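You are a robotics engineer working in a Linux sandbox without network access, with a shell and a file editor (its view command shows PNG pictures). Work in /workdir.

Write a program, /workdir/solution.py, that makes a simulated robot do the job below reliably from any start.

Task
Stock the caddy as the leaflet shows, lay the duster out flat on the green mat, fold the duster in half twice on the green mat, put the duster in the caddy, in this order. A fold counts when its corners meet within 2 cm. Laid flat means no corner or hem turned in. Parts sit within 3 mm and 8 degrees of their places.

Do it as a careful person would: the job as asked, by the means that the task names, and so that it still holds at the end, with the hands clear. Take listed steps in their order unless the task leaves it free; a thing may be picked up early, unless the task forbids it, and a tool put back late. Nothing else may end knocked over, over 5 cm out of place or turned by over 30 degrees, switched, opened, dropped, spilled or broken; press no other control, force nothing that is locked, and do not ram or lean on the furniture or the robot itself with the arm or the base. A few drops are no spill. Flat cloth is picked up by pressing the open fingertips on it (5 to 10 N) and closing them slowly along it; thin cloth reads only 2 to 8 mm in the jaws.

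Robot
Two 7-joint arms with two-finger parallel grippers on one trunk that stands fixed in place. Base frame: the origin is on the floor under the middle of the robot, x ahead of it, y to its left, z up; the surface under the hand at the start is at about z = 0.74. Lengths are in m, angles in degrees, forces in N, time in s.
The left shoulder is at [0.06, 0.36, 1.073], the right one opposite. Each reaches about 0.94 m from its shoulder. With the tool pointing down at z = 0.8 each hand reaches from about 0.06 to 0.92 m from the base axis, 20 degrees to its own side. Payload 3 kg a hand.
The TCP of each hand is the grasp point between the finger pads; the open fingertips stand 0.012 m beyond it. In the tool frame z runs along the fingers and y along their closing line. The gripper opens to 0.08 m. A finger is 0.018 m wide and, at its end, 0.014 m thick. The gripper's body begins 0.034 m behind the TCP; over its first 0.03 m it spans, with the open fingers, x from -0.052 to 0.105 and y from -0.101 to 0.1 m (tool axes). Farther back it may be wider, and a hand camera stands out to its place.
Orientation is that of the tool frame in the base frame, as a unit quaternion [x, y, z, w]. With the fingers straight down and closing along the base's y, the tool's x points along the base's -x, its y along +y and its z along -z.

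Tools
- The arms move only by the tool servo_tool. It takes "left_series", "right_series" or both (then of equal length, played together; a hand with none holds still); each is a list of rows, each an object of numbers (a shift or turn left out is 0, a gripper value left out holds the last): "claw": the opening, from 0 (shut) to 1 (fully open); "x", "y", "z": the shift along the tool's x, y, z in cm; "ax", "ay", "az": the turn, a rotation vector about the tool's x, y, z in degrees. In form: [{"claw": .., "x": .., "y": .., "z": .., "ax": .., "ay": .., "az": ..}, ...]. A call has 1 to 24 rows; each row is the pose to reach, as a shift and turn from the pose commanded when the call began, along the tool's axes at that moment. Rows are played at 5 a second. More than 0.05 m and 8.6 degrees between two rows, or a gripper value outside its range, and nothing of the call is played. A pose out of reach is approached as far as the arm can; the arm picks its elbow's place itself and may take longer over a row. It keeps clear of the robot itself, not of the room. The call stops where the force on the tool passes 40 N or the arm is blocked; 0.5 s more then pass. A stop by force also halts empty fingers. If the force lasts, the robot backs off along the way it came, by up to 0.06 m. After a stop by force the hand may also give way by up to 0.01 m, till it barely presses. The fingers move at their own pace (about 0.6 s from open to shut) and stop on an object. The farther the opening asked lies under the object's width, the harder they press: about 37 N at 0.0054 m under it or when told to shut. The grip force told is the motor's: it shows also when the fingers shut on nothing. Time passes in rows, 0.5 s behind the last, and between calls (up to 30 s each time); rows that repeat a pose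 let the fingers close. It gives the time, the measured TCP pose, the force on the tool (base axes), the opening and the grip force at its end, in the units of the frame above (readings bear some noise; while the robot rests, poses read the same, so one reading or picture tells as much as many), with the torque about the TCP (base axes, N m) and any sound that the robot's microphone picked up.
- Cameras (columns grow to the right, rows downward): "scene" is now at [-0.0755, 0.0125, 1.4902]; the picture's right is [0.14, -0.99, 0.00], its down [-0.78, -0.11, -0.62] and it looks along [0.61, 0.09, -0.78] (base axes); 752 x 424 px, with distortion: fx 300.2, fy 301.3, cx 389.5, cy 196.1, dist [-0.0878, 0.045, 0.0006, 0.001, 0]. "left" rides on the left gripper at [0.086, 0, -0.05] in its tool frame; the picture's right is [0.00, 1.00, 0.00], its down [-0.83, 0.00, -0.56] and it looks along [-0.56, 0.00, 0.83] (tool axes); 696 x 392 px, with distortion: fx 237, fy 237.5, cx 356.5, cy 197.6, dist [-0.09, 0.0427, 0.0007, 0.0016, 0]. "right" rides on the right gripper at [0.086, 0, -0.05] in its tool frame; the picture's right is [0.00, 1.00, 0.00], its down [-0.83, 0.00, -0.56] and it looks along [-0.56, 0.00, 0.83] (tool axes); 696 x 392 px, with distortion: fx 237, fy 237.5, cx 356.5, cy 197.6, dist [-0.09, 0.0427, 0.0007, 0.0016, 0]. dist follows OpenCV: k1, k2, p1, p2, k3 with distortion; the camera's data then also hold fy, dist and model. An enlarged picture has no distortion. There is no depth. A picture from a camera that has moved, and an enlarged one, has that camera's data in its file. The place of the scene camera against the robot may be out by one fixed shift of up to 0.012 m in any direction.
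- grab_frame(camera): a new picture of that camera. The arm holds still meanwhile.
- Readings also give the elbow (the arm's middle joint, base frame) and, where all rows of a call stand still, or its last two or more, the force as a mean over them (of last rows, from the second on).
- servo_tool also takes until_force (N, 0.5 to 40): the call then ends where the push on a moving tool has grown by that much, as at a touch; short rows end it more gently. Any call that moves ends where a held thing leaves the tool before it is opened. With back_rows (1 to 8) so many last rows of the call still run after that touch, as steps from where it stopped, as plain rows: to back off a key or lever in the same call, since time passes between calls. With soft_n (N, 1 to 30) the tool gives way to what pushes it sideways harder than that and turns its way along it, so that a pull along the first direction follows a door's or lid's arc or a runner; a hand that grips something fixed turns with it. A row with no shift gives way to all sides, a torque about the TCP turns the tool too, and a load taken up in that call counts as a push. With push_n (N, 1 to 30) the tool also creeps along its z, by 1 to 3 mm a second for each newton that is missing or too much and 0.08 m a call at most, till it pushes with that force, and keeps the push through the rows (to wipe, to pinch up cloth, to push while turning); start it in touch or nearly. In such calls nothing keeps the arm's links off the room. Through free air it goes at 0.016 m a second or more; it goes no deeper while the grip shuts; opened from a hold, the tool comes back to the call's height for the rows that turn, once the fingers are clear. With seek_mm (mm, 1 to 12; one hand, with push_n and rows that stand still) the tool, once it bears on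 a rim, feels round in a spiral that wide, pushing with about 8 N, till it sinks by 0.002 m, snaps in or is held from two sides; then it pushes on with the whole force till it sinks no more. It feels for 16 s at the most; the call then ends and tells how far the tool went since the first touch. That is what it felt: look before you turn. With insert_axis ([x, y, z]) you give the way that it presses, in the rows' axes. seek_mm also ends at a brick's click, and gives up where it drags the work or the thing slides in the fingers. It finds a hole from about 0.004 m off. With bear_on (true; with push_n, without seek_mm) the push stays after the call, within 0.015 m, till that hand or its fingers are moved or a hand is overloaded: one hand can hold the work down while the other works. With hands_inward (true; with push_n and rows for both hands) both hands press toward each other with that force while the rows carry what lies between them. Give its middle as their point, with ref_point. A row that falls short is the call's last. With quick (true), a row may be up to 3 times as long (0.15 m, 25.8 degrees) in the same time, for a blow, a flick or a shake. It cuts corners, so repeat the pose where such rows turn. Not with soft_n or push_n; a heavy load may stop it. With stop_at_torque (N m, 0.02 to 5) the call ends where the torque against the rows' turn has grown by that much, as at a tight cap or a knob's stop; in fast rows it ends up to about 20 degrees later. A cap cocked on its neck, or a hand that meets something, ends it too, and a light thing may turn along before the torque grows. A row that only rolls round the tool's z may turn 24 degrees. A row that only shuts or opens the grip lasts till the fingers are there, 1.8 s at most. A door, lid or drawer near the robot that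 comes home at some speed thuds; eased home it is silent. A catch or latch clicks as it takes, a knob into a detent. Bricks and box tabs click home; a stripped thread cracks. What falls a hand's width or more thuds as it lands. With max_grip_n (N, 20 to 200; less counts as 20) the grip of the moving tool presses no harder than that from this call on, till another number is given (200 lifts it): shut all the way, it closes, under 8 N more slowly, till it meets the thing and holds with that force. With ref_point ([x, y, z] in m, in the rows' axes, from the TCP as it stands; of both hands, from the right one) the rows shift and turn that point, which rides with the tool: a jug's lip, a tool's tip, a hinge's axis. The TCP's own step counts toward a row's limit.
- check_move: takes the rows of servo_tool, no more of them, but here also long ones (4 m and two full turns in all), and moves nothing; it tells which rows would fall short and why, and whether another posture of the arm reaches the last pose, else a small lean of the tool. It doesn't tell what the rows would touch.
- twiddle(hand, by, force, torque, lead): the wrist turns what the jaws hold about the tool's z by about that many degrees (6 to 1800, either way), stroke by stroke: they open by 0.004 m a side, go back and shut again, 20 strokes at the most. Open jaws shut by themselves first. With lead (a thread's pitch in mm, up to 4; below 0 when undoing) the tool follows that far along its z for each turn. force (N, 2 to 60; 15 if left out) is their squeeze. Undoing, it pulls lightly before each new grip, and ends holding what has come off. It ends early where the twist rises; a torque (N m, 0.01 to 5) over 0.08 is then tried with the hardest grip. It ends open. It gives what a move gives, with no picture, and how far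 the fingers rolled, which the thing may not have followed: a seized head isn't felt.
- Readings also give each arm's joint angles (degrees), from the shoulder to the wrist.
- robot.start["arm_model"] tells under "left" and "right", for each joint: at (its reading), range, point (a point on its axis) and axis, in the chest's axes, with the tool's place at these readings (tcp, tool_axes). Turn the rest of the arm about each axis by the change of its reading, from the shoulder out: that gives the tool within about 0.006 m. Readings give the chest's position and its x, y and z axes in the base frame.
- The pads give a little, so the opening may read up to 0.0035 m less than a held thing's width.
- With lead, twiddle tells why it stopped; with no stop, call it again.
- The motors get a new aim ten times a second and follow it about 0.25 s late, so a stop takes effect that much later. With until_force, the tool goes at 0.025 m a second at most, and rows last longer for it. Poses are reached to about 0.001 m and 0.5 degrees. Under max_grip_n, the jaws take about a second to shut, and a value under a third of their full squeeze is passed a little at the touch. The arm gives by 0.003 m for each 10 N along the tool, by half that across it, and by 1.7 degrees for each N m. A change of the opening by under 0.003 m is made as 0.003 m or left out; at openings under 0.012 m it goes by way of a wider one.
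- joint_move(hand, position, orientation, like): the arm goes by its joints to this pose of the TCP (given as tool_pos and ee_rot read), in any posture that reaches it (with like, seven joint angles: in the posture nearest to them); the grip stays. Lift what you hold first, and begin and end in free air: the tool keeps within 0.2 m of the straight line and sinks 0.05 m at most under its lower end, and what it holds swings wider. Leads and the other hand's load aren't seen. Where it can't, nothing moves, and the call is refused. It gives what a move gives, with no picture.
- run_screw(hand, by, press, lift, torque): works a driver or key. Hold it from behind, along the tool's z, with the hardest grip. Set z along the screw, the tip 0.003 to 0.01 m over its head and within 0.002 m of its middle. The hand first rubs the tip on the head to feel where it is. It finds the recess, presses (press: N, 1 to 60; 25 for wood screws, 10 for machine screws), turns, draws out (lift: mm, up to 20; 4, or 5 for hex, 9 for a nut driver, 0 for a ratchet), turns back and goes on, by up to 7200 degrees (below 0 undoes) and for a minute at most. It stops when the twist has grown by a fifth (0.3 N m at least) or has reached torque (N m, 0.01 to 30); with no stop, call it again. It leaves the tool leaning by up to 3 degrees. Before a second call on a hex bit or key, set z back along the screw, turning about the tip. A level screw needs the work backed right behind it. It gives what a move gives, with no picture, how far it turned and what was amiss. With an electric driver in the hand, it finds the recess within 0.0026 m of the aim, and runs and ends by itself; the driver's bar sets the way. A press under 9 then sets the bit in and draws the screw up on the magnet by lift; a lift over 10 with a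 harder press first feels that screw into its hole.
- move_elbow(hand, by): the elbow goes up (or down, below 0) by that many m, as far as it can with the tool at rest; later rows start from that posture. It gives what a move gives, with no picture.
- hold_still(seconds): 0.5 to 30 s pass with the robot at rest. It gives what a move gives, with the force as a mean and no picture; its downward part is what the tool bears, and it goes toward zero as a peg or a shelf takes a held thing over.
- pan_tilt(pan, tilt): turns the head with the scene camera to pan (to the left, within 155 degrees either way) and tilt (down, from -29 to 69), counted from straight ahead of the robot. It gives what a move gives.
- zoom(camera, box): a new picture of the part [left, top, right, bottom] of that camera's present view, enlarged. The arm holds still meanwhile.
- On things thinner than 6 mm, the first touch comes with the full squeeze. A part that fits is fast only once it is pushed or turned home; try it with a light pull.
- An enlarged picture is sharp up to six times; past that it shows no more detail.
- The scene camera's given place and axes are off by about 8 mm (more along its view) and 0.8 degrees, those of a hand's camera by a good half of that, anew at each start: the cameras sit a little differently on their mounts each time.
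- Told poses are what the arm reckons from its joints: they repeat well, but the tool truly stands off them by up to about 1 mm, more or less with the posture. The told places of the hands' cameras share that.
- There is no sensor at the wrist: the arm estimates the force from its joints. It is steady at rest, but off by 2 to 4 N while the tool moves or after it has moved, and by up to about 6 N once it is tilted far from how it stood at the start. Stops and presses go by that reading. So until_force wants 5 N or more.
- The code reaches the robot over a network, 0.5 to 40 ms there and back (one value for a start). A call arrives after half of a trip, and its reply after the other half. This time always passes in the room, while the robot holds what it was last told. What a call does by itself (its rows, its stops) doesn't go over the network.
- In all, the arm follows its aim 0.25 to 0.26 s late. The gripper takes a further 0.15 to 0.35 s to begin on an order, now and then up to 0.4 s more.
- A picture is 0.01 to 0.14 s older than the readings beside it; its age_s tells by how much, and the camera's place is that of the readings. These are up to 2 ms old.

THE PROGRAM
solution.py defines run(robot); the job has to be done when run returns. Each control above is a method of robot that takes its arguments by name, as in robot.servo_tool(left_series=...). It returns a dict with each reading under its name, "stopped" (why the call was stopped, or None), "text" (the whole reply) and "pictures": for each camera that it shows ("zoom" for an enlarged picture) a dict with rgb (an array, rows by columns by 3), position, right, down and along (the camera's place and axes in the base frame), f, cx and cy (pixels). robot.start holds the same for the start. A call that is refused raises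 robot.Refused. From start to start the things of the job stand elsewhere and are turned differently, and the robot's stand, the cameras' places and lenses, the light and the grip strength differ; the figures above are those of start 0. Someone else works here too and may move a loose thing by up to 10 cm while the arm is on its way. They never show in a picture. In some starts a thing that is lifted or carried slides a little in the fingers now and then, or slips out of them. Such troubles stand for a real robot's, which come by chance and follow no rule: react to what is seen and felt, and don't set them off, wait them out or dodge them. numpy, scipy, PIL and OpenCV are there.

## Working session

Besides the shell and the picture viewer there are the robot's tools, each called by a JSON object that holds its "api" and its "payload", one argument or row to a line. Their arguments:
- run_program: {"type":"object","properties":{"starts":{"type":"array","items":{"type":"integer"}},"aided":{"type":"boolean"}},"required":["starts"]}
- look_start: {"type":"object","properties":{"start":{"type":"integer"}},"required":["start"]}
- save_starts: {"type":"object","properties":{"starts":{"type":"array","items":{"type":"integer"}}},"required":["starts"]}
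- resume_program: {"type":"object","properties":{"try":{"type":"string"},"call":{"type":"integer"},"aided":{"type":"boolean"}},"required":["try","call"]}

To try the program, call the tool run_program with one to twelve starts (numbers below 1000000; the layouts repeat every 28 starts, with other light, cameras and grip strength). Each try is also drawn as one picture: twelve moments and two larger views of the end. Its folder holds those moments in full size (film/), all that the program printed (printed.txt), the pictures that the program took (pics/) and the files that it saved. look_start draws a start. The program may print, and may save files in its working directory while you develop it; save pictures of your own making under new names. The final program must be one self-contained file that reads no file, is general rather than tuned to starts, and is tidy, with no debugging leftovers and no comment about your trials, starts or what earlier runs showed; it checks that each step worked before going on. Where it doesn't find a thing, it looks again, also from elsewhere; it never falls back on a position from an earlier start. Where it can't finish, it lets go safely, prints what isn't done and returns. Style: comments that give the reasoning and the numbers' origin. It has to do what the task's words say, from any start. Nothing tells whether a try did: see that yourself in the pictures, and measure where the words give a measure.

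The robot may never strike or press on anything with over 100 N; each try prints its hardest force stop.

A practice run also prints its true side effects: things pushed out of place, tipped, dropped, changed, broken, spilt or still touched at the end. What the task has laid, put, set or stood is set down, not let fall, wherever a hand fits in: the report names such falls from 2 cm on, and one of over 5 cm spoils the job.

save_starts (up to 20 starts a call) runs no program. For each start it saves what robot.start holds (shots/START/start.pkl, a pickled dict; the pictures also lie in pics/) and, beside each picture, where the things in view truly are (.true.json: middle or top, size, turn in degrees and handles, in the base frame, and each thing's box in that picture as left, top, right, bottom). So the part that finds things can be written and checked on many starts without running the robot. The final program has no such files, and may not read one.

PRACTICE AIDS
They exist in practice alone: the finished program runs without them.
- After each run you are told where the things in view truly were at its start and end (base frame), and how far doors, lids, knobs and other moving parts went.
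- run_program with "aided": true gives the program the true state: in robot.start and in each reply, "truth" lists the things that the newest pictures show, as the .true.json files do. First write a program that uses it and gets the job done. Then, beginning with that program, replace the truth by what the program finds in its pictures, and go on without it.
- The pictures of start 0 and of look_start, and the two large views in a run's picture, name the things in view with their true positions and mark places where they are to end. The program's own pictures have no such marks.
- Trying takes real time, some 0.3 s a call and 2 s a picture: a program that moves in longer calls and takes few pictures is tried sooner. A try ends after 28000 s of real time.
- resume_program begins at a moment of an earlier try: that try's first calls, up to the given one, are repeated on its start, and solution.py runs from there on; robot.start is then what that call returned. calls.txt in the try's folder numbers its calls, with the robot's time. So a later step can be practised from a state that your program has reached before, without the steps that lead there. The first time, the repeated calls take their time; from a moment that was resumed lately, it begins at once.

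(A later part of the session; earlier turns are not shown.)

```bash
cd /workdir; cat dev/k11.py; cat dev/k0.py; cat dev/kc.py; cat dev/k9.py; cat dev/dbg.py; cat mk.sh
```

```text
import os
def variant():
    for i in range(1000):
        try: os.mkdir("/workdir/ctr/%d" % i); return i
        except FileExistsError: pass
def side_view(rig, hand, tag):
    v = rig.look("scene"); p = np.mean([rig.pose(h)[0] for h in hand], 0)
    z = rig.zoom(v, [at(p, 0) + [x, y, h] for x in (-0.1, 0.1) for y in (-0.15, 0.15) for h in (0, p[2] + 0.02)])
    im = np.ascontiguousarray(z.rgb.astype(np.uint8)[:, :, ::-1]); im = cv2.resize(im, (400, 260), interpolation=cv2.INTER_AREA)
    cv2.putText(im, tag, (3, 14), 0, .45, (0, 0, 0), 3); cv2.putText(im, tag, (3, 14), 0, .45, (0, 255, 255), 1); CL.append(im); cv2.imwrite("c%02d.jpg" % len(CL), im)
def hang(d, k=None, opening=0.044, insets=(0.0234, -0.0234), sign=1, prof=None, shift=0.0, layers=1, stroke=True, pull=0.002):
    """ridge pinch on the line between the middles of sides k and k+2"""
    rig, shape = d.rig, d.shape
    if k is None: k = shape.facing([0, 1])
    a, b = shape.middles[k], shape.middles[k - 2]; line = unit(b - a); onward = sign * leftward(line)
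    points = [(a + i * line if i > 0 else b + i * line) + shift * onward for i in insets]
    grips = [Grip(p, onward, opening) for p in points]
    reach = SIDE / 4 - opening / 2
    prof = prof or [(reach, 0.05), (0.1, 0.14), (0.15, 0.145), (0.15, 0.135), (0.125, 0.115), (0.05, 0.08), (0.03, 0.06), (LEAN, SKIM + RAISED)]
    mid = np.mean(points, 0)
    option = [stations(g, [(g.point + (reach - before) * onward + (pull / 2 * unit(g.point - mid) if len(points) > 1 else 0), z, 0) for before, z in prof]) for g in grips]
    cost, picks = d.rate([option]); hands = picks[0]; log("cost", cost)
    if not d.take(grips, hands): return d.look([0, 0])
    paths = {h: p for h, p, _ in hands}
    for h in paths: closeup(rig, h, "pinched %.1f" % (1000 * rig.opening(h)), 0.07)
    gaps(rig, "        pinched")
    d.carry({h: p[1:4] for h, p in paths.items()}, 0.1, ease=4, rest=4); side_view(rig, list(paths), "hang"); gaps(rig, "        hang")
    d.carry({h: p[4:] for h, p in paths.items()}, 0.08, ease=3); side_view(rig, list(paths), "end"); gaps(rig, "        end")
    d.let_go(list(paths), hem_stroke(onward) if stroke else []); d.folds.append(onward); d.look([0, 0])
def run(robot):
    try:
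        V = variant(); line = open("/workdir/dev/variants.txt").read().split("\n")[V]; log("VARIANT", V, line); print("variant", V)
        rig, s = cloth_resume(robot, line.split("|")[0]); d = Duster(rig, s); d.look([0, 0.0])
        exec(line.split("|")[1])
    except Unfinished as e: log("UNFINISHED", e); print(e)
    finally: dump(); log("real %.0f" % (time.time() - T0))
def zip2(d, insets=(0.012, 0.04, 0.0625), opening=0.044, sign=-1, prof=None, lift=0.0):
    rig, shape = d.rig, d.shape; k = shape.facing(d.folds[0])
    a, b = shape.middles[k], shape.middles[k - 2]; line = unit(b - a); onward = sign * leftward(line)
    grips = [Grip(a + i * line, onward, opening) for i in insets]; reach = SIDE / 4 - opening / 2
    prof = prof or [(reach, 0.05), (0.1, 0.13), (0.14, 0.135), (0.14, 0.125), (0.12, 0.11), (0.05, 0.075), (0.03, 0.06), (LEAN, SKIM + RAISED)]
    g = grips[-1]; cost, picks = d.rate([[stations(g, [(g.point + (reach - before) * onward, z, 0) for before, z in prof])]]); (h, path, q), = picks[0]; R = path[0][1]
    rig.travel(h, (at(grips[0].point, 0.07), R), q, opening=opening)
    for g in grips:
        rig.glide({h: [(at(g.point, 0.05), R), (at(g.point, SKIM + 0.012), R)]}, 0.1)
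        d.pinch(h, g, (at(g.point, SKIM + LAYER), R)); closeup(rig, h, "pinched %.1f" % (1000 * rig.opening(h)), 0.08); gaps(rig, "        pinched")
        if g is not grips[-1]:
            if lift: rig.glide({h: [(at(g.point, lift), R), (at(g.point, SKIM + 0.003), R)]}, 0.08)
            rig.set_opening([h], opening); rig.glide({h: [(at(g.point, 0.05), R)]}, 0.1); closeup(rig, h, "left", 0.08)
    d.carry({h: path[1:4]}, 0.1, ease=4, rest=4); side_view(rig, [h], "hang"); gaps(rig, "        hang")
    d.carry({h: path[4:]}, 0.08, ease=3); side_view(rig, [h], "end"); gaps(rig, "        end")
    d.let_go([h], hem_stroke(onward)); d.folds.append(onward); d.look([0, 0])
def f2(d, side=-1, hold=0.034, bias=0.0, over=0.005, aim=0.0, h=0.0, top=0.04, opening=0.03, stroke=((0.02, 0.003), (0.045, 0.003)), aside=0.0, tilt=1.5, lean=0.6, shots=True):
    """side: the y sign of the carried edge; bias/aim/aside count towards the open edge"""
    rig, shape = d.rig, d.shape; k = shape.facing([0, side]); out = d.open_way
    start, end = (shape.middles[i] + bias * out for i in (k, k - 2)); inward, onward = leftward(unit(shape.sides[k])), unit(end - start)
    goal = end - (hold - over + lean * h) * onward + aim * out; low = SKIM + 3 * LAYER; grip = hem_grip(shape.nearest(start), inward, hold, tilt)
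    arch = [(0.06, 0.033), (0.3, top), (0.5, top), (0.7, max(top - 0.003, low + h)), (0.94, max(0.033, low + h + 0.003)), (1, low + h)]
    cost, _, hands = d.plan_fold([([(grip, goal)], None, 0)], arch); (hand, path, _), = hands
    if not d.take([grip], hands): return d.look([0, 0])
    d.carry({hand: path[1:]}, 0.1, ease=4); closeup(rig, hand, "end", 0.08); gaps(rig, "        end")
    rig.set_opening([hand], opening); closeup(rig, hand, "open", 0.08); gaps(rig, "        open")
    p, R = path[-1]; n = max(s[0] for s in stroke); P = [(at(p[:2] + a * onward + aside * a / n * out, low + z), R) for a, z in stroke]
    rig.glide({hand: P}, 0.05, ease=1); closeup(rig, hand, "stroked", 0.08); gaps(rig, "        stroked")
    rig.glide({hand: [(at(P[-1][0], HOVER), R)]}, 0.1); d.folds.append(onward); d.look([0, 0])
# cloth-only development: the caddy is not stocked, but the planner treats it as stocked
SHOTS = []
def tile(im, tag):
    s = min(300 / im.shape[1], 300 / im.shape[0]); im = cv2.resize(im, None, fx=s, fy=s, interpolation=cv2.INTER_AREA)
    cv2.putText(im, tag, (3, 14), 0, .45, (0, 0, 0), 3); cv2.putText(im, tag, (3, 14), 0, .45, (0, 255, 255), 1); SHOTS.append(im)
    cv2.imwrite("t%02d.jpg" % len(SHOTS), im); return im
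def marks(im, P, col, r=2, text=None):
    for k, p in enumerate(P):
        u = (int((0.25 - (p[1] - CEN[1]) ) * 600), int((0.25 - (p[0] - CEN[0])) * 600)); cv2.circle(im, u, r, col, -1 if r < 4 else 1)
        if text: cv2.putText(im, str(k), (u[0] + 4, u[1] - 3), 0, .4, col, 1)
CEN = [0.06, 0.0]
_shape_in = shape_in
LAST = {}
def shape_in(view, *a):
    LAST["view"] = view; return _shape_in(view, *a)
_look = Duster.look
def look(self, expected):
    rig = self.rig; rig.tag = "top"; s = _look(self, expected); rig.tag = ""; VIEWS[-1]["held"] = self.held
    CEN[:] = [0.05, 0.0] if s.middle[1] < 0.2 and s.middle[0] < 0.2 else s.middle
    rgb, seen = LAST["view"].colours(level_grid(CEN, 0.25, 0.004, 1 / 600)); im = np.ascontiguousarray((rgb * seen[..., None]).astype(np.uint8)[::-1, ::-1, ::-1])
    t = thing(rig, "duster"); LAST["K"] = corners(rig) if t else None
    if t: marks(im, corners(rig), (255, 0, 0), 2, True)
    log("%6.1f" % rig.last["t"], "call", rig.n, "LOOK area %.3f" % (s.area / SIDE ** 2), "mid", (s.middle * 1000).round(), "sides", (s.lengths * 1000).round(), "short", (s.shortfalls * 1000).round(), "real %.0f" % (time.time() - T0))
    gaps(rig, "        truth")
    LAST["im"] = tile(im, "%d c%d a%.2f o%s" % (len(SHOTS) + 1, rig.n, s.area / SIDE ** 2, t and t["lies_open"])); return s
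Duster.look = look
_take = Duster.take
def take(self, grips, hands):
    for g, (h, _, _) in zip(grips, hands): marks(LAST["im"], [g.point], (0, 0, 255) if h == "right" else (0, 255, 0), 5)
    cv2.imwrite("t%02d.jpg" % len(SHOTS), LAST["im"])
    r = _take(self, grips, hands); rig = self.rig
    log("%6.1f" % rig.last["t"], "call", rig.n, "take", r, [(h, (g.point * 1000).round().tolist(), "slide" if g.slide else "tip", round(rig.opening(h) * 1000, 1)) for g, (h, _, _) in zip(grips, hands)]); return r
Duster.take = take
_pl = Duster.plan_lay
def pl(self, grips, outcome, span):
    t = time.process_time(); r = _pl(self, grips, outcome, span)
    if r[0] < 1e9 or len(grips) == 2: log("        plan", len(grips), "span %.3f->%.3f" % (length(grips[0].point - grips[-1].point), span), "KITE" if outcome is KITE else "TRI" if outcome is TRIANGLE else "SQUARE", "cost %.1f" % r[0], r[1] and (r[1][0], r[1][2].round(3).tolist(), round(float(r[1][3]), 1)), "cpu %.1f" % (time.process_time() - t))
    return r
Duster.plan_lay = pl
_pf = Duster.plan_fold
def pf(self, *a):
    r = _pf(self, *a); log("        plan fold cost %.1f" % r[0], [(h, (path[0][0][:2]*1000).round().tolist(), (path[-1][0][:2]*1000).round().tolist()) for h, path, _ in r[2]]); return r
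Duster.plan_fold = pf
_lg = Duster.let_go
def lg(self, strokes, *a):
    log("        let go", "span %.3f" % length(self.rig.pose("left")[0] - self.rig.pose("right")[0]) if len(strokes) == 2 else "", [(h, round(self.rig.opening(h) * 1000, 1), (self.rig.pose(h)[0] * 1000).round().tolist()) for h in strokes]); return _lg(self, strokes, *a)
Duster.let_go = lg
_pinch = Duster.pinch
def pinch(self, hand, grip, low):
    r = _pinch(self, hand, grip, low); rig = self.rig
    log("        pinch", hand, r, "w %.1f z %.1f" % (1000 * rig.opening(hand), 1000 * rig.pose(hand)[0][2]), "F", rig.force(hand).round(), "open %.0f" % (1000 * grip.opening)); return r
Duster.pinch = pinch
def cloth_setup(robot):
    rig = Rig(robot); find_table(rig)
    hand = min(HANDS, key=lambda h: length(rig.arms[h].shoulder[:2] - [0.05, 0.33])); rig.park(other(hand))
    views = calibrate(rig, hand, True); log("fine", rig.origin, heading(rig.axes[:, 0]), rig.mounts[hand])
    s = Stocking(rig, hand); s.seated = list(PARTS); s.set_caddy(caddy_in(views) or Caddy([0.01, 0.306], 0)); v = look_from(rig, [hand], [0.15, 0.3, 0], 0.42); lf = leaflet_in(views + [v]); log("leaflet", lf and lf.centre); rig.solids["leaflet"] = lf or rig.solids["leaflet"]
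    rig.solids["unseen"] = block([0.15, 0.47], [0.2, 0.56], 0.1)
    rig.park(hand); calibrate(rig, other(hand), False); log("second", rig.mounts[other(hand)])
    pickle.dump(dict(origin=rig.origin, axes=rig.axes, mounts=rig.mounts, greys=rig.greys, caddy=(s.caddy.middle, s.caddy.turn), leaflet=vars(rig.solids['leaflet']), hand=hand, start={k: v for k, v in robot.start.items() if k != "pictures"}), open("setup.pkl", "wb"))
    return rig, s
def cloth_resume(robot, run):
    d = pickle.load(open("/workdir/runs/%s/setup.pkl" % run, "rb")); r = robot.hold_still(seconds=0.5)
    class Wrap:
        def __getattr__(s, n): return getattr(robot, n)
    w = Wrap(); w.start = dict(r, arm_model=d["start"]["arm_model"]); rig = Rig(w); rig.n = 1
    rig.set_frame(d["origin"], d["axes"]); rig.mounts, rig.greys = d["mounts"], d["greys"]; keep_out(rig)
    s = Stocking(rig, d["hand"]); s.seated = list(PARTS); s.set_caddy(Caddy(*d["caddy"])); rig.solids["unseen"] = block([0.15, 0.47], [0.2, 0.56], 0.1)
    rig.solids["leaflet"] = Solid(**d["leaflet"]); pickle.dump(d, open("setup.pkl", "wb"))
    return rig, s

_c3 = Rig.call
def c3(self, name, **k):
    r = _c3(self, name, **k)
    if "meet the other arm" in r.get("text", ""): log("        model gap %.3f" % arms_apart(*(self.arms[h].balls(self.joints(h)) for h in HANDS))[0], [((self.pose(h)[0] * 1000).round().tolist(), self.last[h + "_joint angles"]) for h in HANDS])
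    return r
Rig.call = c3
_tips = Shape.tips
def tips(self, held):
    out = _tips(self, held); K = LAST.get("K")
    if K is not None: log("        tips", [((t.point * 1000).round().astype(int).tolist(), round(float(t.chance), 2), "c%d:%d" % (np.argmin(np.linalg.norm(K[:, :2] - t.point, axis=1)), 1000 * np.linalg.norm(K[:, :2] - t.point, axis=1).min())) for t in sorted(out, key=lambda t: -t.chance)[:5]])
    return out
Shape.tips = tips
CL = []
def closeup(rig, hand, tag, wide=0.05):
    v = rig.look(hand); p, R = rig.pose(hand)
    z = rig.zoom(v, [p + R @ [x, y, h] for x in (-0.03, 0.03) for y in (-wide, wide) for h in (-0.012, 0.016)])
    im = np.ascontiguousarray(z.rgb.astype(np.uint8)[:, :, ::-1]); im = cv2.resize(im, (400, 260), interpolation=cv2.INTER_AREA)
    cv2.putText(im, tag, (3, 14), 0, .45, (0, 0, 0), 3); cv2.putText(im, tag, (3, 14), 0, .45, (0, 255, 255), 1); CL.append(im); cv2.imwrite("c%02d.jpg" % len(CL), im)
def both(rig, tag, hands=HANDS):
    for h in hands: closeup(rig, h, h[0] + " " + tag + " w%.1f z%.1f" % (1000 * rig.opening(h), 1000 * rig.pose(h)[0][2]))
    gaps(rig, "   " + tag + " " + str([(rig.pose(h)[0] * 1000).round().astype(int).tolist() for h in hands]))
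def far_grips(d, hold=HOLD, inset=INSET, tilt=1.5):
    shape = d.shape; sides = shape.sides(); k = int(np.argmax([(shape.corners[i] + shape.corners[i - 3])[0] for i in range(4)])); along = unit(sides[k])
    return [hem_grip(shape.nearest(shape.corners[i] + sign * inset * along), leftward(along), hold, tilt) for i, sign in ((k, 1), (k - 3, -1))]
import os
def variant():
    for i in range(1000):
        try: os.mkdir("/workdir/ctr/%d" % i); return i
        except FileExistsError: pass
_sm = Duster.smooth
def sm(self, k):
    log("        smooth", k, (self.shape.corners[k] * 1000).round()); return _sm(self, k)
Duster.smooth = sm
_tk = Duster.take
def tk(self, grips, hands):
    r = _tk(self, grips, hands)
    if r and grips[0].slide:
        for h, _, _ in hands: closeup(self.rig, h, "%d %s w%.1f" % (len(SHOTS), h, 1000 * self.rig.opening(h)), 0.05)
        gaps(self.rig, "        pinched")
    return r
Duster.take = tk
def run(robot):
    try:
        lines = open("/workdir/dev/variants.txt").read().strip().split("\n"); V = variant() % len(lines); log("VARIANT", V, lines[V]); TUNE.update(eval("dict(%s)" % lines[V]))
        rig, s = cloth_setup(robot); d = Duster(rig, s); d.look([0.28, -0.02]); hems = 0
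        for _ in range(8):
            hems = hems + 1 if d.shape.area > 0.75 * SIDE ** 2 else 0
            d.spread()
            if hems and not d.misses and d.shape.area > 0.96 * SIDE ** 2: break
        else: raise Unfinished("not flat")
        log("FLAT", rig.n)
        if d.fold_first() or d.fold_first():
            log("FOLD1", rig.n, d.folds[0])
            if d.fold_second() or d.fold_second():
                log("FOLD2", rig.n, d.folds[1]); d.stow(); log("STOWED", rig.n)
    except Unfinished as e: log("UNFINISHED", e); print(e)
    finally: dump(); log("real %.0f" % (time.time() - T0))

# ======================================================================= development only
import pickle, time
np.set_printoptions(precision=4, suppress=True, linewidth=200)
LOG = open("log.txt", "w", buffering=1)
T0 = time.time()
def log(*a): print(*a, file=LOG)
_call = Rig.call
def call(self, name, **k):
    r = _call(self, name, **k)
    self.n = getattr(self, "n", 0) + 1
    if r.get("truth"): self.truth = r["truth"]
    if r.get("stopped") or "short" in r.get("text", ""):
        log("   call", self.n, name, "|", " ".join(l for l in r.get("text", r["stopped"]).split("\n") if not l.startswith(("left_", "right_", "t:", "chest", "head", "left joints", "right joints", "stops so")))[:150], [(h, (self.pose(h)[0] * 1000).round().tolist(), self.force(h).round().tolist()) for h in HANDS if h + "_series" in k])
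    return r
Rig.call = call
VIEWS = []
_view = Rig.view
def view(self, camera, picture):
    v = _view(self, camera, picture)
    VIEWS.append(dict(camera=camera, picture=picture, origin=self.origin.copy(), axes=self.axes.copy(), mounts=dict(self.mounts), grey=self.greys[camera],
                      truth=getattr(self, "truth", None), last={k: x for k, x in self.last.items() if k not in ("pictures", "truth", "text")}, tag=getattr(self, "tag", "")))
    return v
Rig.view = view
def dump(): pickle.dump(VIEWS, open("views.pkl", "wb"))
def thing(rig, n):
    for t in getattr(rig, "truth", None) or []:
        if t["name"] == n: return t
def T(rig, p): return (np.array(p) - rig.origin) @ rig.axes
def corners(rig): return T(rig, thing(rig, "duster")["own_corners"])
def gaps(rig, tag):
    t = thing(rig, "duster")
    if t is None: return log(tag, "no truth")
    K = corners(rig); log(tag, "open", t["lies_open"], "top %.3f" % (t["top_z"] - .74), (K * 1000).round().astype(int).tolist(), "gaps", [int(1000 * length(K[i] - K[j])) for i in range(4) for j in range(i)])
def state(rig, h, tag=""):
    L = rig.last; log(tag, "t", L["t"], "real %.0f" % (time.time() - T0), h, rig.pose(h)[0], "F", rig.force(h).round(1), "w", L[h + "_width"], "g", L[h + "_grip_force"], "q", L[h + "_joint angles"])
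def resumed(robot, start):
    s0 = pickle.load(open("/workdir/shots/%d/start.pkl" % (start % 28), "rb"))
    if "arm_model" not in robot.start:
        r = robot.hold_still(seconds=0.5)
        class Wrap:
            def __getattr__(s, n): return getattr(robot, n)
        w = Wrap(); w.start = dict(r, arm_model=s0["arm_model"], pictures=s0["pictures"]); return w
    return robot
#!/bin/bash
# usage: mk.sh [dev files...]  -> solution.py
cd /workdir; cat src/*.py "$@" > solution.py && python3 -m pyflakes solution.py 2>/dev/null | head; python3 -c "import ast;ast.parse(open('solution.py').read())"
```

```bash
cd /workdir; cat src/00_head.py src/10_geometry.py src/20_camera.py
```

```text
"""Stock the guitar care caddy, then lay out, fold and stow the duster.

Everything is worked out in the table's frame: its origin lies on the table top under the middle
of the green mat, x points away from the robot, y towards the caddy and z up. Lengths are in m and
angles in degrees, except that joint angles are in radians.
"""
import itertools
import math
from collections import namedtuple

import cv2
import numpy as np
from scipy import ndimage
from scipy.optimize import least_squares
from scipy.spatial.transform import Rotation, Slerp

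HANDS = ("left", "right")
UP = np.array([0.0, 0.0, 1.0])

# From the robot's description.
TABLE_HEIGHT = 0.74
FULL_OPENING = 0.08
TIP = 0.012                                   # the fingertips stand this far beyond the TCP
CAMERA = np.array([0.086, 0.0, -0.05])        # a hand's camera in the tool frame
ROW_SHIFT, ROW_TURN, ROWS = 0.045, 7.8, 24    # a little under the limits of servo_tool

# Sizes of the things of the job, measured in close pictures and by touch.
MAT_HALF = np.array([0.16, 0.17])
MAT_TOP = 0.002
TABLE = np.array([[-0.18, -0.185], [0.47, 0.515]])   # its near right corner and its far left one
RIM = 0.03                                    # height of the caddy
FELT = 0.006                                  # height of the caddy's floor
CADDY_HALF = np.array([0.128, 0.105])
SIDE = 0.25                                   # the duster is a square


class Unfinished(Exception):
    """A step of the job can't be done."""


# Colours relative to the grey of the table under the same light.
WHITE, BLACK, GRAPHITE = (1.2, 1.15, 1.1), (0.27, 0.26, 0.26), (0.42, 0.42, 0.43)
YELLOW, BRASS, RED, BLUE = (1.1, 0.85, 0.28), (0.8, 0.63, 0.3), (0.8, 0.3, 0.27), (0.33, 0.5, 0.8)
BLACK_TOP, WHITE_TOP = (BLACK, (0.48, 0.48, 0.48)), (WHITE, (1.6, 1.55, 1.5))
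RED_TOP, BLUE_TOP = (RED, (1.3, 0.68, 0.64)), (BLUE, (0.6, 0.85, 1.25))
BORE = (0.19, 0.11, 0.03), (0.2, 0.17, 0.11), (0.6, 0.6, 0.6)

# The parts in the leaflet's order, which fills the row of holes from left to right. `hole` is the
# place along that row, `grip` the TCP's height over the part's foot, `top` the colours of its upper
# end, and `sections` its body and cap as (from height, to height, half width, colour).
Part = namedtuple("Part", "name hole grip square top sections")
PARTS = [
    Part("guitar polish bottle", 0.0820, 0.063, False, BLACK_TOP, [(0, 0.063, 0.016, WHITE), (0.0713, 0.090, 0.0098, BLACK)]),
    Part("fret oil bottle", 0.0408, 0.052, False, BLACK_TOP, [(0, 0.052, 0.013, YELLOW), (0.0584, 0.074, 0.008, BLACK)]),
    Part("string wax stick", 0.0064, 0.058, False, RED_TOP, [(0, 0.068, 0.009, RED)]),
    Part("soundhole humidifier", -0.0253, 0.060, True, BLUE_TOP, [(0, 0.074, 0.0105, BLUE)]),
    Part("brass slide", -0.0600, 0.052, False, BORE, [(0, 0.060, 0.012, BRASS)]),
    Part("graphite tube", -0.0917, 0.056, False, WHITE_TOP, [(0, 0.038, 0.0075, GRAPHITE), (0.0426, 0.054, 0.0047, WHITE)]),
]
HOLE_ROW = 0.100                              # from the caddy's middle towards its far end
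PLAY = 0.001                                  # a hole is this much wider than its part, each side


def girth(part):
    """Half the part's width."""
    return part.sections[0][2]


def stature(part):
    return part.sections[-1][1]

# ---------------------------------------------------------------------------------- geometry

def unit(v):
    return np.asarray(v, float) / np.linalg.norm(v)


def length(v):
    return float(np.linalg.norm(v))


def at(xy, z):
    return np.array([xy[0], xy[1], z], float)


def way(degrees):
    return np.array([math.cos(math.radians(degrees)), math.sin(math.radians(degrees))])


def heading(v):
    return math.degrees(math.atan2(v[1], v[0]))


def leftward(v):
    return np.array([-v[1], v[0]])


def wrap(degrees, period=360):
    return (degrees + period / 2) % period - period / 2


def spin(degrees, axis=UP):
    return Rotation.from_rotvec(np.radians(degrees) * unit(axis)).as_matrix()


def angle_between(a, b):
    return math.degrees(Rotation.from_matrix(a.T @ b).magnitude())


def downward(side, lean=0.0):
    """Tool axes with the fingers down and the camera towards the heading `side`.

    `lean` tips the fingers towards the camera's side. It turns about the closing line, so both
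    fingers stay level and can still grip an upright thing or press on the mat together."""
    return spin(side) @ spin(-lean, [0, 1, 0]) @ np.diag([1.0, -1.0, -1.0])


class Solid:
    """A box, or a cylinder along its third axis, that the arms keep clear of."""

    def __init__(self, centre, half, axes=np.eye(3), rod=False):
        self.centre, self.half, self.axes, self.rod = np.array(centre), np.array(half), axes, rod

    def distance(self, points):
        local = np.abs((points - self.centre) @ self.axes)
        if self.rod:
            local[..., 0] = local[..., 1] = np.hypot(local[..., 0], local[..., 1])
        out = local - self.half
        if self.rod:
            out = out[..., 1:]
        return np.linalg.norm(np.maximum(out, 0), axis=-1) + np.minimum(out.max(-1), 0)


def block(x, y, top):
    """The box that stands on the table between these x and these y."""
    return Solid([np.mean(x), np.mean(y), top / 2], [np.ptp(x) / 2, np.ptp(y) / 2, top / 2])


# ----------------------------------------------------------------------------------- cameras

class View:
    """A picture with its camera's place and axes (right, down, along) and the table's grey in it."""

    def __init__(self, camera, picture, position, axes, grey, opening):
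        self.camera, self.picture, self.position, self.axes, self.grey = camera, picture, position, axes, grey
        self.rgb = np.asarray(picture["rgb"], np.float32)
        self.focal = np.array([picture["f"], picture.get("fy", picture["f"])])
        self.middle = np.array([picture["cx"], picture["cy"]])
        self.dist = picture.get("dist", [0.0] * 5)
        self.shades = np.log(cv2.GaussianBlur(self.rgb, (0, 0), 0.6) / np.float32(grey) + 0.08)
        self.likenesses = {}
        self.opening = opening

    def pixels(self, points):
        """Where the points show in the picture, and whether they do."""
        local = (np.asarray(points) - self.position) @ self.axes
        depth = np.maximum(local[..., 2], 1e-3)
        x, y = local[..., 0] / depth, local[..., 1] / depth
        k1, k2, p1, p2 = self.dist[:4]
        r2 = x * x + y * y
        k = 1 + k1 * r2 + k2 * r2 * r2
        uv = np.stack([x * k + 2 * p1 * x * y + p2 * (r2 + 2 * x * x),
                       y * k + p1 * (r2 + 2 * y * y) + 2 * p2 * x * y], -1) * self.focal + self.middle
        seen = (local[..., 2] > 0.02) & (uv >= 0).all(-1) & (uv <= np.array(self.rgb.shape[1::-1]) - 1).all(-1)
        if self.camera in HANDS:
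            # The fingers, 0.105 from the camera, begin 17 degrees below its axis, and the body at 37.
            seen &= y < np.where(np.abs(x) < self.opening / 2 / 0.105, math.tan(math.radians(36)), math.tan(math.radians(15.5)))
        return uv, seen

    def colours(self, points, image=None):
        """The colours at these points (or the values of another image of the same size)."""
        image = self.rgb if image is None else image
        uv, seen = self.pixels(points)
        layers = image.reshape(image.shape[:2] + (-1,))
        values = np.stack([ndimage.map_coordinates(layers[..., i], [uv[..., 1], uv[..., 0]], order=1, mode="nearest")
                           for i in range(layers.shape[2])], -1)
        return (values if image.ndim == 3 else values[..., 0]), seen

    def likeness(self, colour):
        """From 0 to 1 for each pixel. Shade changes brightness far more than hue, so hue counts more."""
        if colour not in self.likenesses:
            off = self.shades - np.log(np.float32(colour) + 0.08)
            light = off.mean(-1)
            hue = np.linalg.norm(off - light[..., None], axis=-1)
            coloured = np.ptp(colour) > 0.2 * max(colour)
            self.likenesses[colour] = 1 / (1 + (light / (0.55 if coloured else 0.35)) ** 4 + (hue / (0.22 if coloured else 0.1)) ** 4)
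        return self.likenesses[colour]


def level_grid(centre, half, z, step):
    """Points on a level plane; rows run along x and columns along y."""
    half = np.broadcast_to(half, 2)
    x, y = (centre[i] + np.arange(-round(half[i] / step), round(half[i] / step) + 1) * step for i in (0, 1))
    return np.stack(np.broadcast_arrays(x[:, None], y[None, :], z), -1).astype(float)


def blobs(mask):
    """The connected parts of a mask, largest first."""
    labels, count = ndimage.label(mask)
    order = np.argsort(-np.bincount(labels.ravel(), minlength=count + 1)[1:])
    return (labels == i + 1 for i in order)


def edge_offsets(view, points, normals, reach, signal, contrast, run=0.003):
    """How far along its normal from each point `signal` of the colour falls; NaN where it doesn't.

    The profile is averaged over `run` either way along the edge, against the grain of the picture."""
    steps = np.linspace(-reach, reach, 41)
    along = np.cross(normals, UP)[:, None, None] * np.linspace(-run, run, 5)[None, None, :, None]
    rgb, seen = view.colours(points[:, None, None] + normals[:, None, None] * steps[None, :, None, None] + along)
    profiles = signal(rgb).mean(2)
    offsets = np.full(len(points), np.nan)
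    for i, profile in enumerate(profiles):
        inside, outside = np.median(profile[:7]), np.median(profile[-7:])
        level = profile - (inside + outside) / 2
        falls = np.flatnonzero((level[:-1] > 0) & (level[1:] <= 0))
        if seen[i].all() and inside - outside > contrast and len(falls) == 1:
            j = falls[0]
            offsets[i] = steps[j] + (steps[1] - steps[0]) * level[j] / (level[j] - level[j + 1])
    return offsets


def greenness(rgb):
    """High on the mat, and about nil on all that borders on it: grey table, wood, floor, duster."""
    return np.maximum(0, 2 * rgb[..., 1] - rgb[..., 0] - np.maximum(rgb[..., 0], rgb[..., 2]))


def soften(misses):
    """Residuals whose squares grow ever more slowly beyond 1, so that stray points count little."""
    return np.sign(misses) * np.sqrt(np.log1p(misses ** 2))
```

```bash
cd /workdir; cat src/30_arm.py
```

```text
# -------------------------------------------------------------------------------------- arms

def hand_points(opening):
    """Points on the outside of the gripper in the tool frame, close enough to meet a thin tube.

    The body is 0.064 thick; only its plug and the camera stand out to the told limits."""
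    body = itertools.product(np.linspace(-0.032, 0.032, 6), np.linspace(-0.101, 0.101, 17), [-0.034])
    shoulders = itertools.product([-0.032, 0.032], np.linspace(-0.101, 0.101, 5), [-0.1])
    plug = itertools.product([-0.052], [-0.03, 0.0, 0.03], [-0.045, -0.1])
    camera = itertools.product([0.05, 0.065, 0.08, 0.093, 0.105], [-0.024, -0.008, 0.008, 0.024], [-0.034])
    profile = [(0, TIP), (0.007, TIP), (0.014, TIP), (0.014, -0.004), (0.021, -0.015), (0.028, -0.025)]
    fingers = [(x, s * (opening / 2 + y), z) for x in (-0.009, 0, 0.009) for s in (-1, 1) for y, z in profile]
    return np.array([*body, *shoulders, *plug, *camera, (0.112, 0, -0.07), *fingers])


class Arm:
    """Kinematics of one arm from robot.start["arm_model"], for many postures at once."""

    # Balls that fill the hand and the wrist: x, y, z in the tool frame, and the radius.
    HAND_BALLS = np.array([[0, 0, -0.012, 0.026], [0.086, 0, -0.055, 0.028], [-0.035, 0, -0.075, 0.02]]
                          + [[0, y, -0.066, 0.036] for y in (-0.07, -0.035, 0, 0.035, 0.07)]
                          + [[0, 0, -0.13, 0.05], [0, 0, -0.185, 0.055], [0, 0, -0.24, 0.055]])
    RADII = np.r_[HAND_BALLS[:, 3], 0.075, 0.07, 0.065, 0.065, 0.08, 0.07, 0.07, 0.08]

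    def __init__(self, model, origin, axes):
        self.zero = np.radians(model["at"])
        self.low, self.high = np.radians(model["range"]).T
        self.points = np.array(model["point"]) @ axes.T + origin
        self.axes = np.array([unit(axes @ a) for a in model["axis"]])
        self.tcp = axes @ model["tcp"] + origin
        self.tool = Rotation.from_matrix(axes @ np.transpose(model["tool_axes"])).as_matrix()
        self.shoulder = self.points[0]

    def forward(self, q):
        """TCP, tool axes, and the point and axis of each joint."""
        turn, shift = np.tile(np.eye(3), (len(q), 1, 1)), np.zeros((len(q), 3))
        points, axes = np.zeros((2, len(q), 7, 3))
        for i in range(7):
            points[:, i], axes[:, i] = turn @ self.points[i] + shift, turn @ self.axes[i]
            cross, by = np.cross(np.eye(3), self.axes[i]), (q[:, i] - self.zero[i])[:, None, None]
            turn = turn @ (np.eye(3) + np.sin(by) * cross + (1 - np.cos(by)) * (cross @ cross))
            shift = points[:, i] - turn @ self.points[i]
        return turn @ self.tcp + shift, turn @ self.tool, points, axes

    def guess(self, p, R):
        """The elbow-up posture, swung towards p and rolled towards R."""
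        q = np.tile(np.radians([0.0, 15, 0, 125, 0, 40, 0]), (len(p), 1))
        tcp, tool, _, axes = (a[0] for a in self.forward(q[:1]))
        out = p - self.shoulder
        swing = wrap(np.degrees(np.arctan2(out[:, 1], out[:, 0])) - heading(tcp - self.shoulder))
        roll = np.degrees(np.arctan2(R[:, 1, 1], R[:, 0, 1])) - heading(tool[:, 1]) - swing
        middle = np.degrees(self.low[6] + self.high[6]) / 2
        q[:, 0] = np.radians(swing * np.sign(axes[0, 2]))
        q[:, 6] = np.radians(middle + wrap(roll * np.sign(axes[6, 2]) - middle))
        return q

    def solve(self, p, R, q, steps=12):
        """Postures near q that bring the tool to p and R, and by how much they miss.

        Damped least squares; the spare freedom keeps the elbow upright, as the robot does."""
        for _ in range(steps):
            q = np.clip(q, self.low, self.high)
            tcp, tool, points, axes = self.forward(q)
            miss = np.c_[p - tcp, 0.3 * Rotation.from_matrix(R @ tool.transpose(0, 2, 1)).as_rotvec()]
            J = np.concatenate([np.cross(axes, tcp[:, None] - points), 0.3 * axes], 2).transpose(0, 2, 1)
            wish = -0.3 * q * [0, 0, 1, 0, 0, 0, 0]
            step = np.linalg.solve(J @ J.transpose(0, 2, 1) + 3e-4 * np.eye(6), miss[..., None] - J @ wish[..., None])
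            step = (J.transpose(0, 2, 1) @ step)[..., 0] + wish
            q = q + step / np.maximum(1, np.abs(step).max(1) / 0.4)[:, None]
        return np.clip(q, self.low, self.high), np.linalg.norm(miss, axis=1)

    def strain(self, q):
        """0 in the free range; 1 for each joint at its limit or for an elbow all but straight."""
        low = np.where(np.arange(7) == 3, np.radians(30), self.low)
        room = np.degrees(np.minimum(q - low, self.high - q)) / [15, 15, 15, 9, 15, 15, 20]
        return (np.maximum(0, 1 - room) ** 2).sum(-1)

    def balls(self, q):
        """Centres of the balls that fill the arm, from the fingers up to the shoulder."""
        tcp, tool, points, _ = self.forward(q)
        shoulder, upper, elbow, wrist = points[:, 0], points[:, 2], points[:, 3], points[:, 5]
        links = [wrist + (elbow - wrist) * f for f in (0, 0.25, 0.5, 0.75, 1)]
        links += [shoulder + (upper - shoulder) * f for f in (0.8, 0.4, 0)]
        return np.concatenate([tcp[:, None] + self.HAND_BALLS[:, :3] @ tool.transpose(0, 2, 1), np.stack(links, 1)], 1)


def arms_apart(balls, others):
    """The gap between two arms for each pair of postures."""
    gaps = np.linalg.norm(balls[:, :, None] - others[:, None], axis=-1) - Arm.RADII[:, None] - Arm.RADII
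    return gaps.min((1, 2))


def other(hand):
    return HANDS[hand == "left"]


class Rig:
    """The robot as seen from the table: readings, pictures, planning and moves."""

    def __init__(self, robot):
        self.robot, self.last = robot, robot.start
        self.mounts = {hand: np.zeros(6) for hand in HANDS}   # each camera's shift and turn off its told place
        self.greys = {camera: np.full(3, 140.0) for camera in HANDS + ("scene",)}
        self.loads = {hand: np.zeros((0, 3)) for hand in HANDS}   # points of what a hand holds, in its frame
        self.solids = {}
        self.set_frame(np.array([0, 0, TABLE_HEIGHT]), np.eye(3))

    def set_frame(self, origin, axes):
        self.origin, self.axes = origin, axes
        start = self.robot.start
        chest = axes.T @ (start["chest position"] - origin), axes.T @ np.transpose(start["chest axes"])
        self.arms = {hand: Arm(start["arm_model"][hand], *chest) for hand in HANDS}

    def shift_frame(self, shift, turn):
        self.set_frame(self.origin + self.axes @ shift, self.axes @ spin(turn))

    def call(self, name, **arguments):
        try:
            reply = getattr(self.robot, name)(**arguments)
        except self.robot.Refused as refusal:
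            return {"stopped": "refused: %s" % refusal}
        if "left_tool_pos" in reply:
            self.last = reply
        return reply

    # Readings and pictures.

    def pose(self, hand):
        return (self.axes.T @ (self.last[hand + "_tool_pos"] - self.origin),
                self.axes.T @ Rotation.from_quat(self.last[hand + "_ee_rot"]).as_matrix())

    def joints(self, hand):
        return np.radians(self.last[hand + "_joint angles"])[None]

    def opening(self, hand):
        return self.last[hand + "_width"]

    def force(self, hand):
        return self.axes.T @ self.last[hand + "_ft_force"]

    def view(self, camera, picture):
        position = self.axes.T @ (picture["position"] - self.origin)
        axes = self.axes.T @ np.stack([picture[k] for k in ("right", "down", "along")], 1)
        if camera in HANDS:
            mount = self.mounts[camera]
            position, axes = position + axes @ mount[:3], axes @ Rotation.from_rotvec(mount[3:]).as_matrix()
        return View(camera, picture, position, axes, self.greys[camera], self.opening(camera) if camera in HANDS else 0)

    def look(self, camera):
        return self.view(camera, self.call("grab_frame", camera=camera)["pictures"][camera])

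    def zoom(self, view, points):
        """An enlargement of the part of `view` that holds these points."""
        uv = view.pixels(np.reshape(points, (-1, 3)))[0]
        size = np.array(view.rgb.shape[1::-1])
        low = np.clip(uv.min(0), 0, size - 20)
        box = np.r_[low, np.clip(uv.max(0), low + 20, size)]
        return self.view(view.camera, self.call("zoom", camera=view.camera, box=box.tolist())["pictures"]["zoom"])

    # Planning.

    def clearance(self, hand, q, opening, ignore=()):
        """For each posture, the smallest gap between this arm and the things in the room."""
        arm = self.arms[hand]
        tcp, tool = arm.forward(q)[:2]
        points = tcp[:, None] + np.r_[hand_points(opening), self.loads[hand]] @ tool.transpose(0, 2, 1)
        balls = arm.balls(q)[:, 8:-3]
        gap = np.full(len(q), 0.1)
        for name, solid in self.solids.items():
            if name not in ignore:
                gap = np.minimum(gap, (solid.distance(balls) - arm.RADII[8:-3]).min(1))
                near = solid.distance(tcp) < 0.2
                gap[near] = np.minimum(gap[near], solid.distance(points[near]).min(1))
        return gap

    def weigh(self, hand, paths, opening=FULL_OPENING, ignore=(), start=None):
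        """Cost and postures of each path (a list of poses); a cost over 10 rules a path out.

        The cost rises to 5.5 as joints near their limits, and to 10 as a gap shrinks from 25 mm to nil."""
        arm = self.arms[hand]
        P, R = (np.array([[pose[i] for pose in path] for path in paths]) for i in (0, 1))
        q = arm.guess(P[:, 0], R[:, 0]) if start is None else np.repeat(start, len(P), 0)
        postures, cost = [], np.zeros(len(P))
        for k in range(P.shape[1]):
            q, miss = arm.solve(P[:, k], R[:, k], q, 12 if k else 25)
            tight = np.maximum(0, 1 - self.clearance(hand, q, opening, ignore) / 0.025)
            cost = np.maximum(cost, 5.5 * np.tanh(1.3 * arm.strain(q)) + 3000 * np.maximum(0, miss - 0.001) + 10 * tight ** 2)
            postures.append(q)
        return cost, np.stack(postures, 1)

    def effort(self, hand, q):
        """A small cost for how far the joints have to go to these postures."""
        return 0.2 * np.abs(q - self.joints(hand)).max(-1)

    # Moves.

    def play(self, tracks, **options):
        """Send rows of (position, axes, opening or None) for one hand or both; None unless stopped."""
        for first in range(0, max(map(len, tracks.values())), ROWS):
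            series = {}
            for hand, track in tracks.items():
                p0, R0 = self.pose(hand)
                if length(track[first][0] - p0) > 0.049 or angle_between(track[first][1], R0) > 8.4:
                    return "the %s arm has fallen short" % hand
                series[hand + "_series"] = rows = []
                for p, R, opening in track[first:first + ROWS]:
                    step = np.r_[100 * R0.T @ (p - p0), Rotation.from_matrix(R0.T @ R).as_rotvec(degrees=True)]
                    rows.append(dict(zip(("x", "y", "z", "ax", "ay", "az"), step.tolist())))
                    if opening is not None:
                        rows[-1]["claw"] = float(np.clip(opening / FULL_OPENING, 0, 1))
            stopped = self.call("servo_tool", **series, **options)["stopped"]
            if stopped:
                return stopped
        return None

    def glide(self, paths, speed=0.2, opening=None, ease=2, rest=0, **options):
        """Go through the poses of each hand's path in step, gathering speed over `ease` rows."""
        paths = {hand: [self.pose(hand)] + list(path) for hand, path in paths.items()}
        spans = np.max([[max(length(b[0] - a[0]) / min(speed / 5, ROW_SHIFT), angle_between(a[1], b[1]) / ROW_TURN, 1e-3)
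                         for a, b in zip(path, path[1:])] for path in paths.values()], 0)
        marks = np.r_[0, np.cumsum(spans)]
        count = math.ceil(marks[-1]) + 2 * (ease - 1)
        pace = np.minimum(ease, np.minimum(np.arange(1, count + 1), np.arange(count, 0, -1)))
        times = np.minimum(np.cumsum(pace) / pace.sum(), 1) * marks[-1]
        times = np.r_[times, [marks[-1]] * rest]
        tracks = {}
        for hand, path in paths.items():
            positions = np.stack([np.interp(times, marks, [p[i] for p, _ in path]) for i in range(3)], 1)
            axes = Slerp(marks, Rotation.from_matrix([R for _, R in path]))(times).as_matrix()
            tracks[hand] = [(p, R, opening) for p, R in zip(positions, axes)]
        return self.play(tracks, **options)

    def route(self, hand, goal, posture, floor=0.0, opening=FULL_OPENING):
        """Poses that lead to the goal over everything in the way, and their smallest gap.

        The hand rises, crosses as the joints would (which keeps the wrist's roll in range and the
        hand off its own shoulder) and comes down. The lowest crossing with room to spare is taken;
        if there is none, as along the wall, the hand is drawn in towards its shoulder on the way."""
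        arm, (p, R), best = self.arms[hand], self.pose(hand), None
        others = self.arms[other(hand)].balls(self.joints(other(hand)))
        for pull, height in itertools.product((0, 0.08, 0.16), floor + np.array([0, 0.03, 0.06, 0.1, 0.14, 0.19, 0.24, 0.3, 0.36])):
            ends = np.array([at(p, max(p[2], height)), at(goal[0], max(goal[0][2], height))])
            q = arm.solve(ends, np.array([R, goal[1]]), np.r_[self.joints(hand), posture[None]])[0]
            share = np.linspace(0, 1, 13)[:, None]
            q = q[0] + (q[1] - q[0]) * share
            tcp, tool = arm.forward(q)[:2]
            tcp += pull * np.minimum(1, 4 * np.minimum(share, 1 - share)) * unit(arm.shoulder - ends.mean(0))
            tcp[:, 2] = ends[0, 2] + (ends[1, 2] - ends[0, 2]) * share[:, 0]
            q, miss = arm.solve(tcp, tool, q, 6)
            gaps = np.minimum(self.clearance(hand, q, opening), arms_apart(arm.balls(q), others))
            gap = (gaps - 3 * miss).min()
            if best is None or gap > best[1] + 0.003:
                best = list(zip(tcp, tool)) + [goal], gap
            if gap > 0.025:
                break
        return best

    def travel(self, hand, goal, posture=None, floor=0.0, opening=None, speed=0.22, alone=True):
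        """Bring the tool to the goal through free air. The other arm makes way: at once if this one
        is to work alone, and else if it has to."""
        if posture is None:
            posture = self.weigh(hand, [[goal]])[1][0, 0]
        for attempt in range(3):
            span = max(self.opening(hand), opening or 0)
            path, gap = self.route(hand, goal, posture, floor, span)
            if (alone or gap < 0.015 or attempt) and not self.parked(other(hand)) and not len(self.loads[other(hand)]):
                self.park(other(hand))
                path = self.route(hand, goal, posture, floor, span)[0]
            if "left the tool" in (self.glide({hand: path}, speed, opening) or ""):
                return False
            if self.reached(hand, goal):
                return True
        return False

    def reached(self, hand, goal, within=0.005):
        p, R = self.pose(hand)
        return length(p - goal[0]) < within and angle_between(R, goal[1]) < 3

    def parking(self, hand):
        """A pose out to the arm's own side, higher than the leaflets, the tallest things about, and
        far enough out for the upper arm to lean forward: upright, the shoulder's joints may swap roles."""
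        swing = heading(self.axes[0]) + (60 if hand == "left" else -60)
        return at(self.arms[hand].shoulder[:2] + 0.62 * way(swing), 0.32), downward(swing + 180)

    def parked(self, hand):
        return length(self.pose(hand)[0] - self.parking(hand)[0]) < 0.03

    def park(self, hand):
        goal = self.parking(hand)
        for attempt in range(3):
            if self.parked(hand):
                break
            if attempt:
                # The robot stalls an arm that is too near the other one, till the hands part.
                (p, R), (q, S) = self.pose(hand), self.pose(other(hand))
                away = at(0.04 * unit((p - q)[:2]), 0.02)
                self.glide({hand: [(p + away, R)], other(hand): [(q + away * [-1, -1, 1], S)]}, 0.1)
            posture = self.weigh(hand, [[goal]])[1][0, 0]
            self.glide({hand: self.route(hand, goal, posture, opening=self.opening(hand))[0]}, 0.22)
            self.straighten(hand, 0.6)

    def straighten(self, hand, within):
        """Set the elbow upright again, as the plans have it, if it has wandered and there is room."""
        q = self.joints(hand)
        upright = self.weigh(hand, [[self.pose(hand)]])[1][0]
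        between = q + (upright - q) * np.linspace(0, 1, 9)[:, None]
        if np.abs(upright - q).max() > within and self.clearance(hand, between, self.opening(hand)).min() > 0.04:
            self.call("joint_move", hand=hand, position=self.last[hand + "_tool_pos"], orientation=self.last[hand + "_ee_rot"],
                      like=np.degrees(upright[0]).tolist())

    def set_opening(self, hands, opening, rows=4):
        """The fingers begin up to 0.75 s late, so the pose is repeated till they are there."""
        rows = [{"claw": float(opening / FULL_OPENING)}] * rows
        return self.call("servo_tool", **{hand + "_series": rows for hand in hands})["stopped"]


def vantage(target, distance, side, lean):
    """The tool's pose from which its camera has the target in the middle of its free field.

    That field runs from the picture's top (-6 degrees off the tool's z) to the fingers (50)."""
    R = downward(side, lean)
    sight = R @ [-math.sin(math.radians(22)), 0, math.cos(math.radians(22))]
    return np.asarray(target) - distance * sight - R @ CAMERA, R


def look_from(rig, hands, target, distance, sides=range(0, 360, 15), leans=(22, 10, 0), opening=None):
    """Look at the target from the first of the leans that comes easily to one of these hands."""
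    options = []
    for hand in hands:
        poses = [vantage(target, distance, side, lean) for lean in leans for side in sides]
        cost, q = rig.weigh(hand, [[pose] for pose in poses])
        cost += rig.effort(hand, q[:, 0]) + 0.8 * np.repeat(np.arange(len(leans)), len(sides))
        i = np.argmin(cost)
        options.append((cost[i], hand, poses[i], q[i, 0]))
    _, hand, pose, posture = min(options, key=lambda option: option[0])
    rig.park(other(hand))
    rig.travel(hand, pose, posture, opening=opening)
    return rig.look(hand)
```

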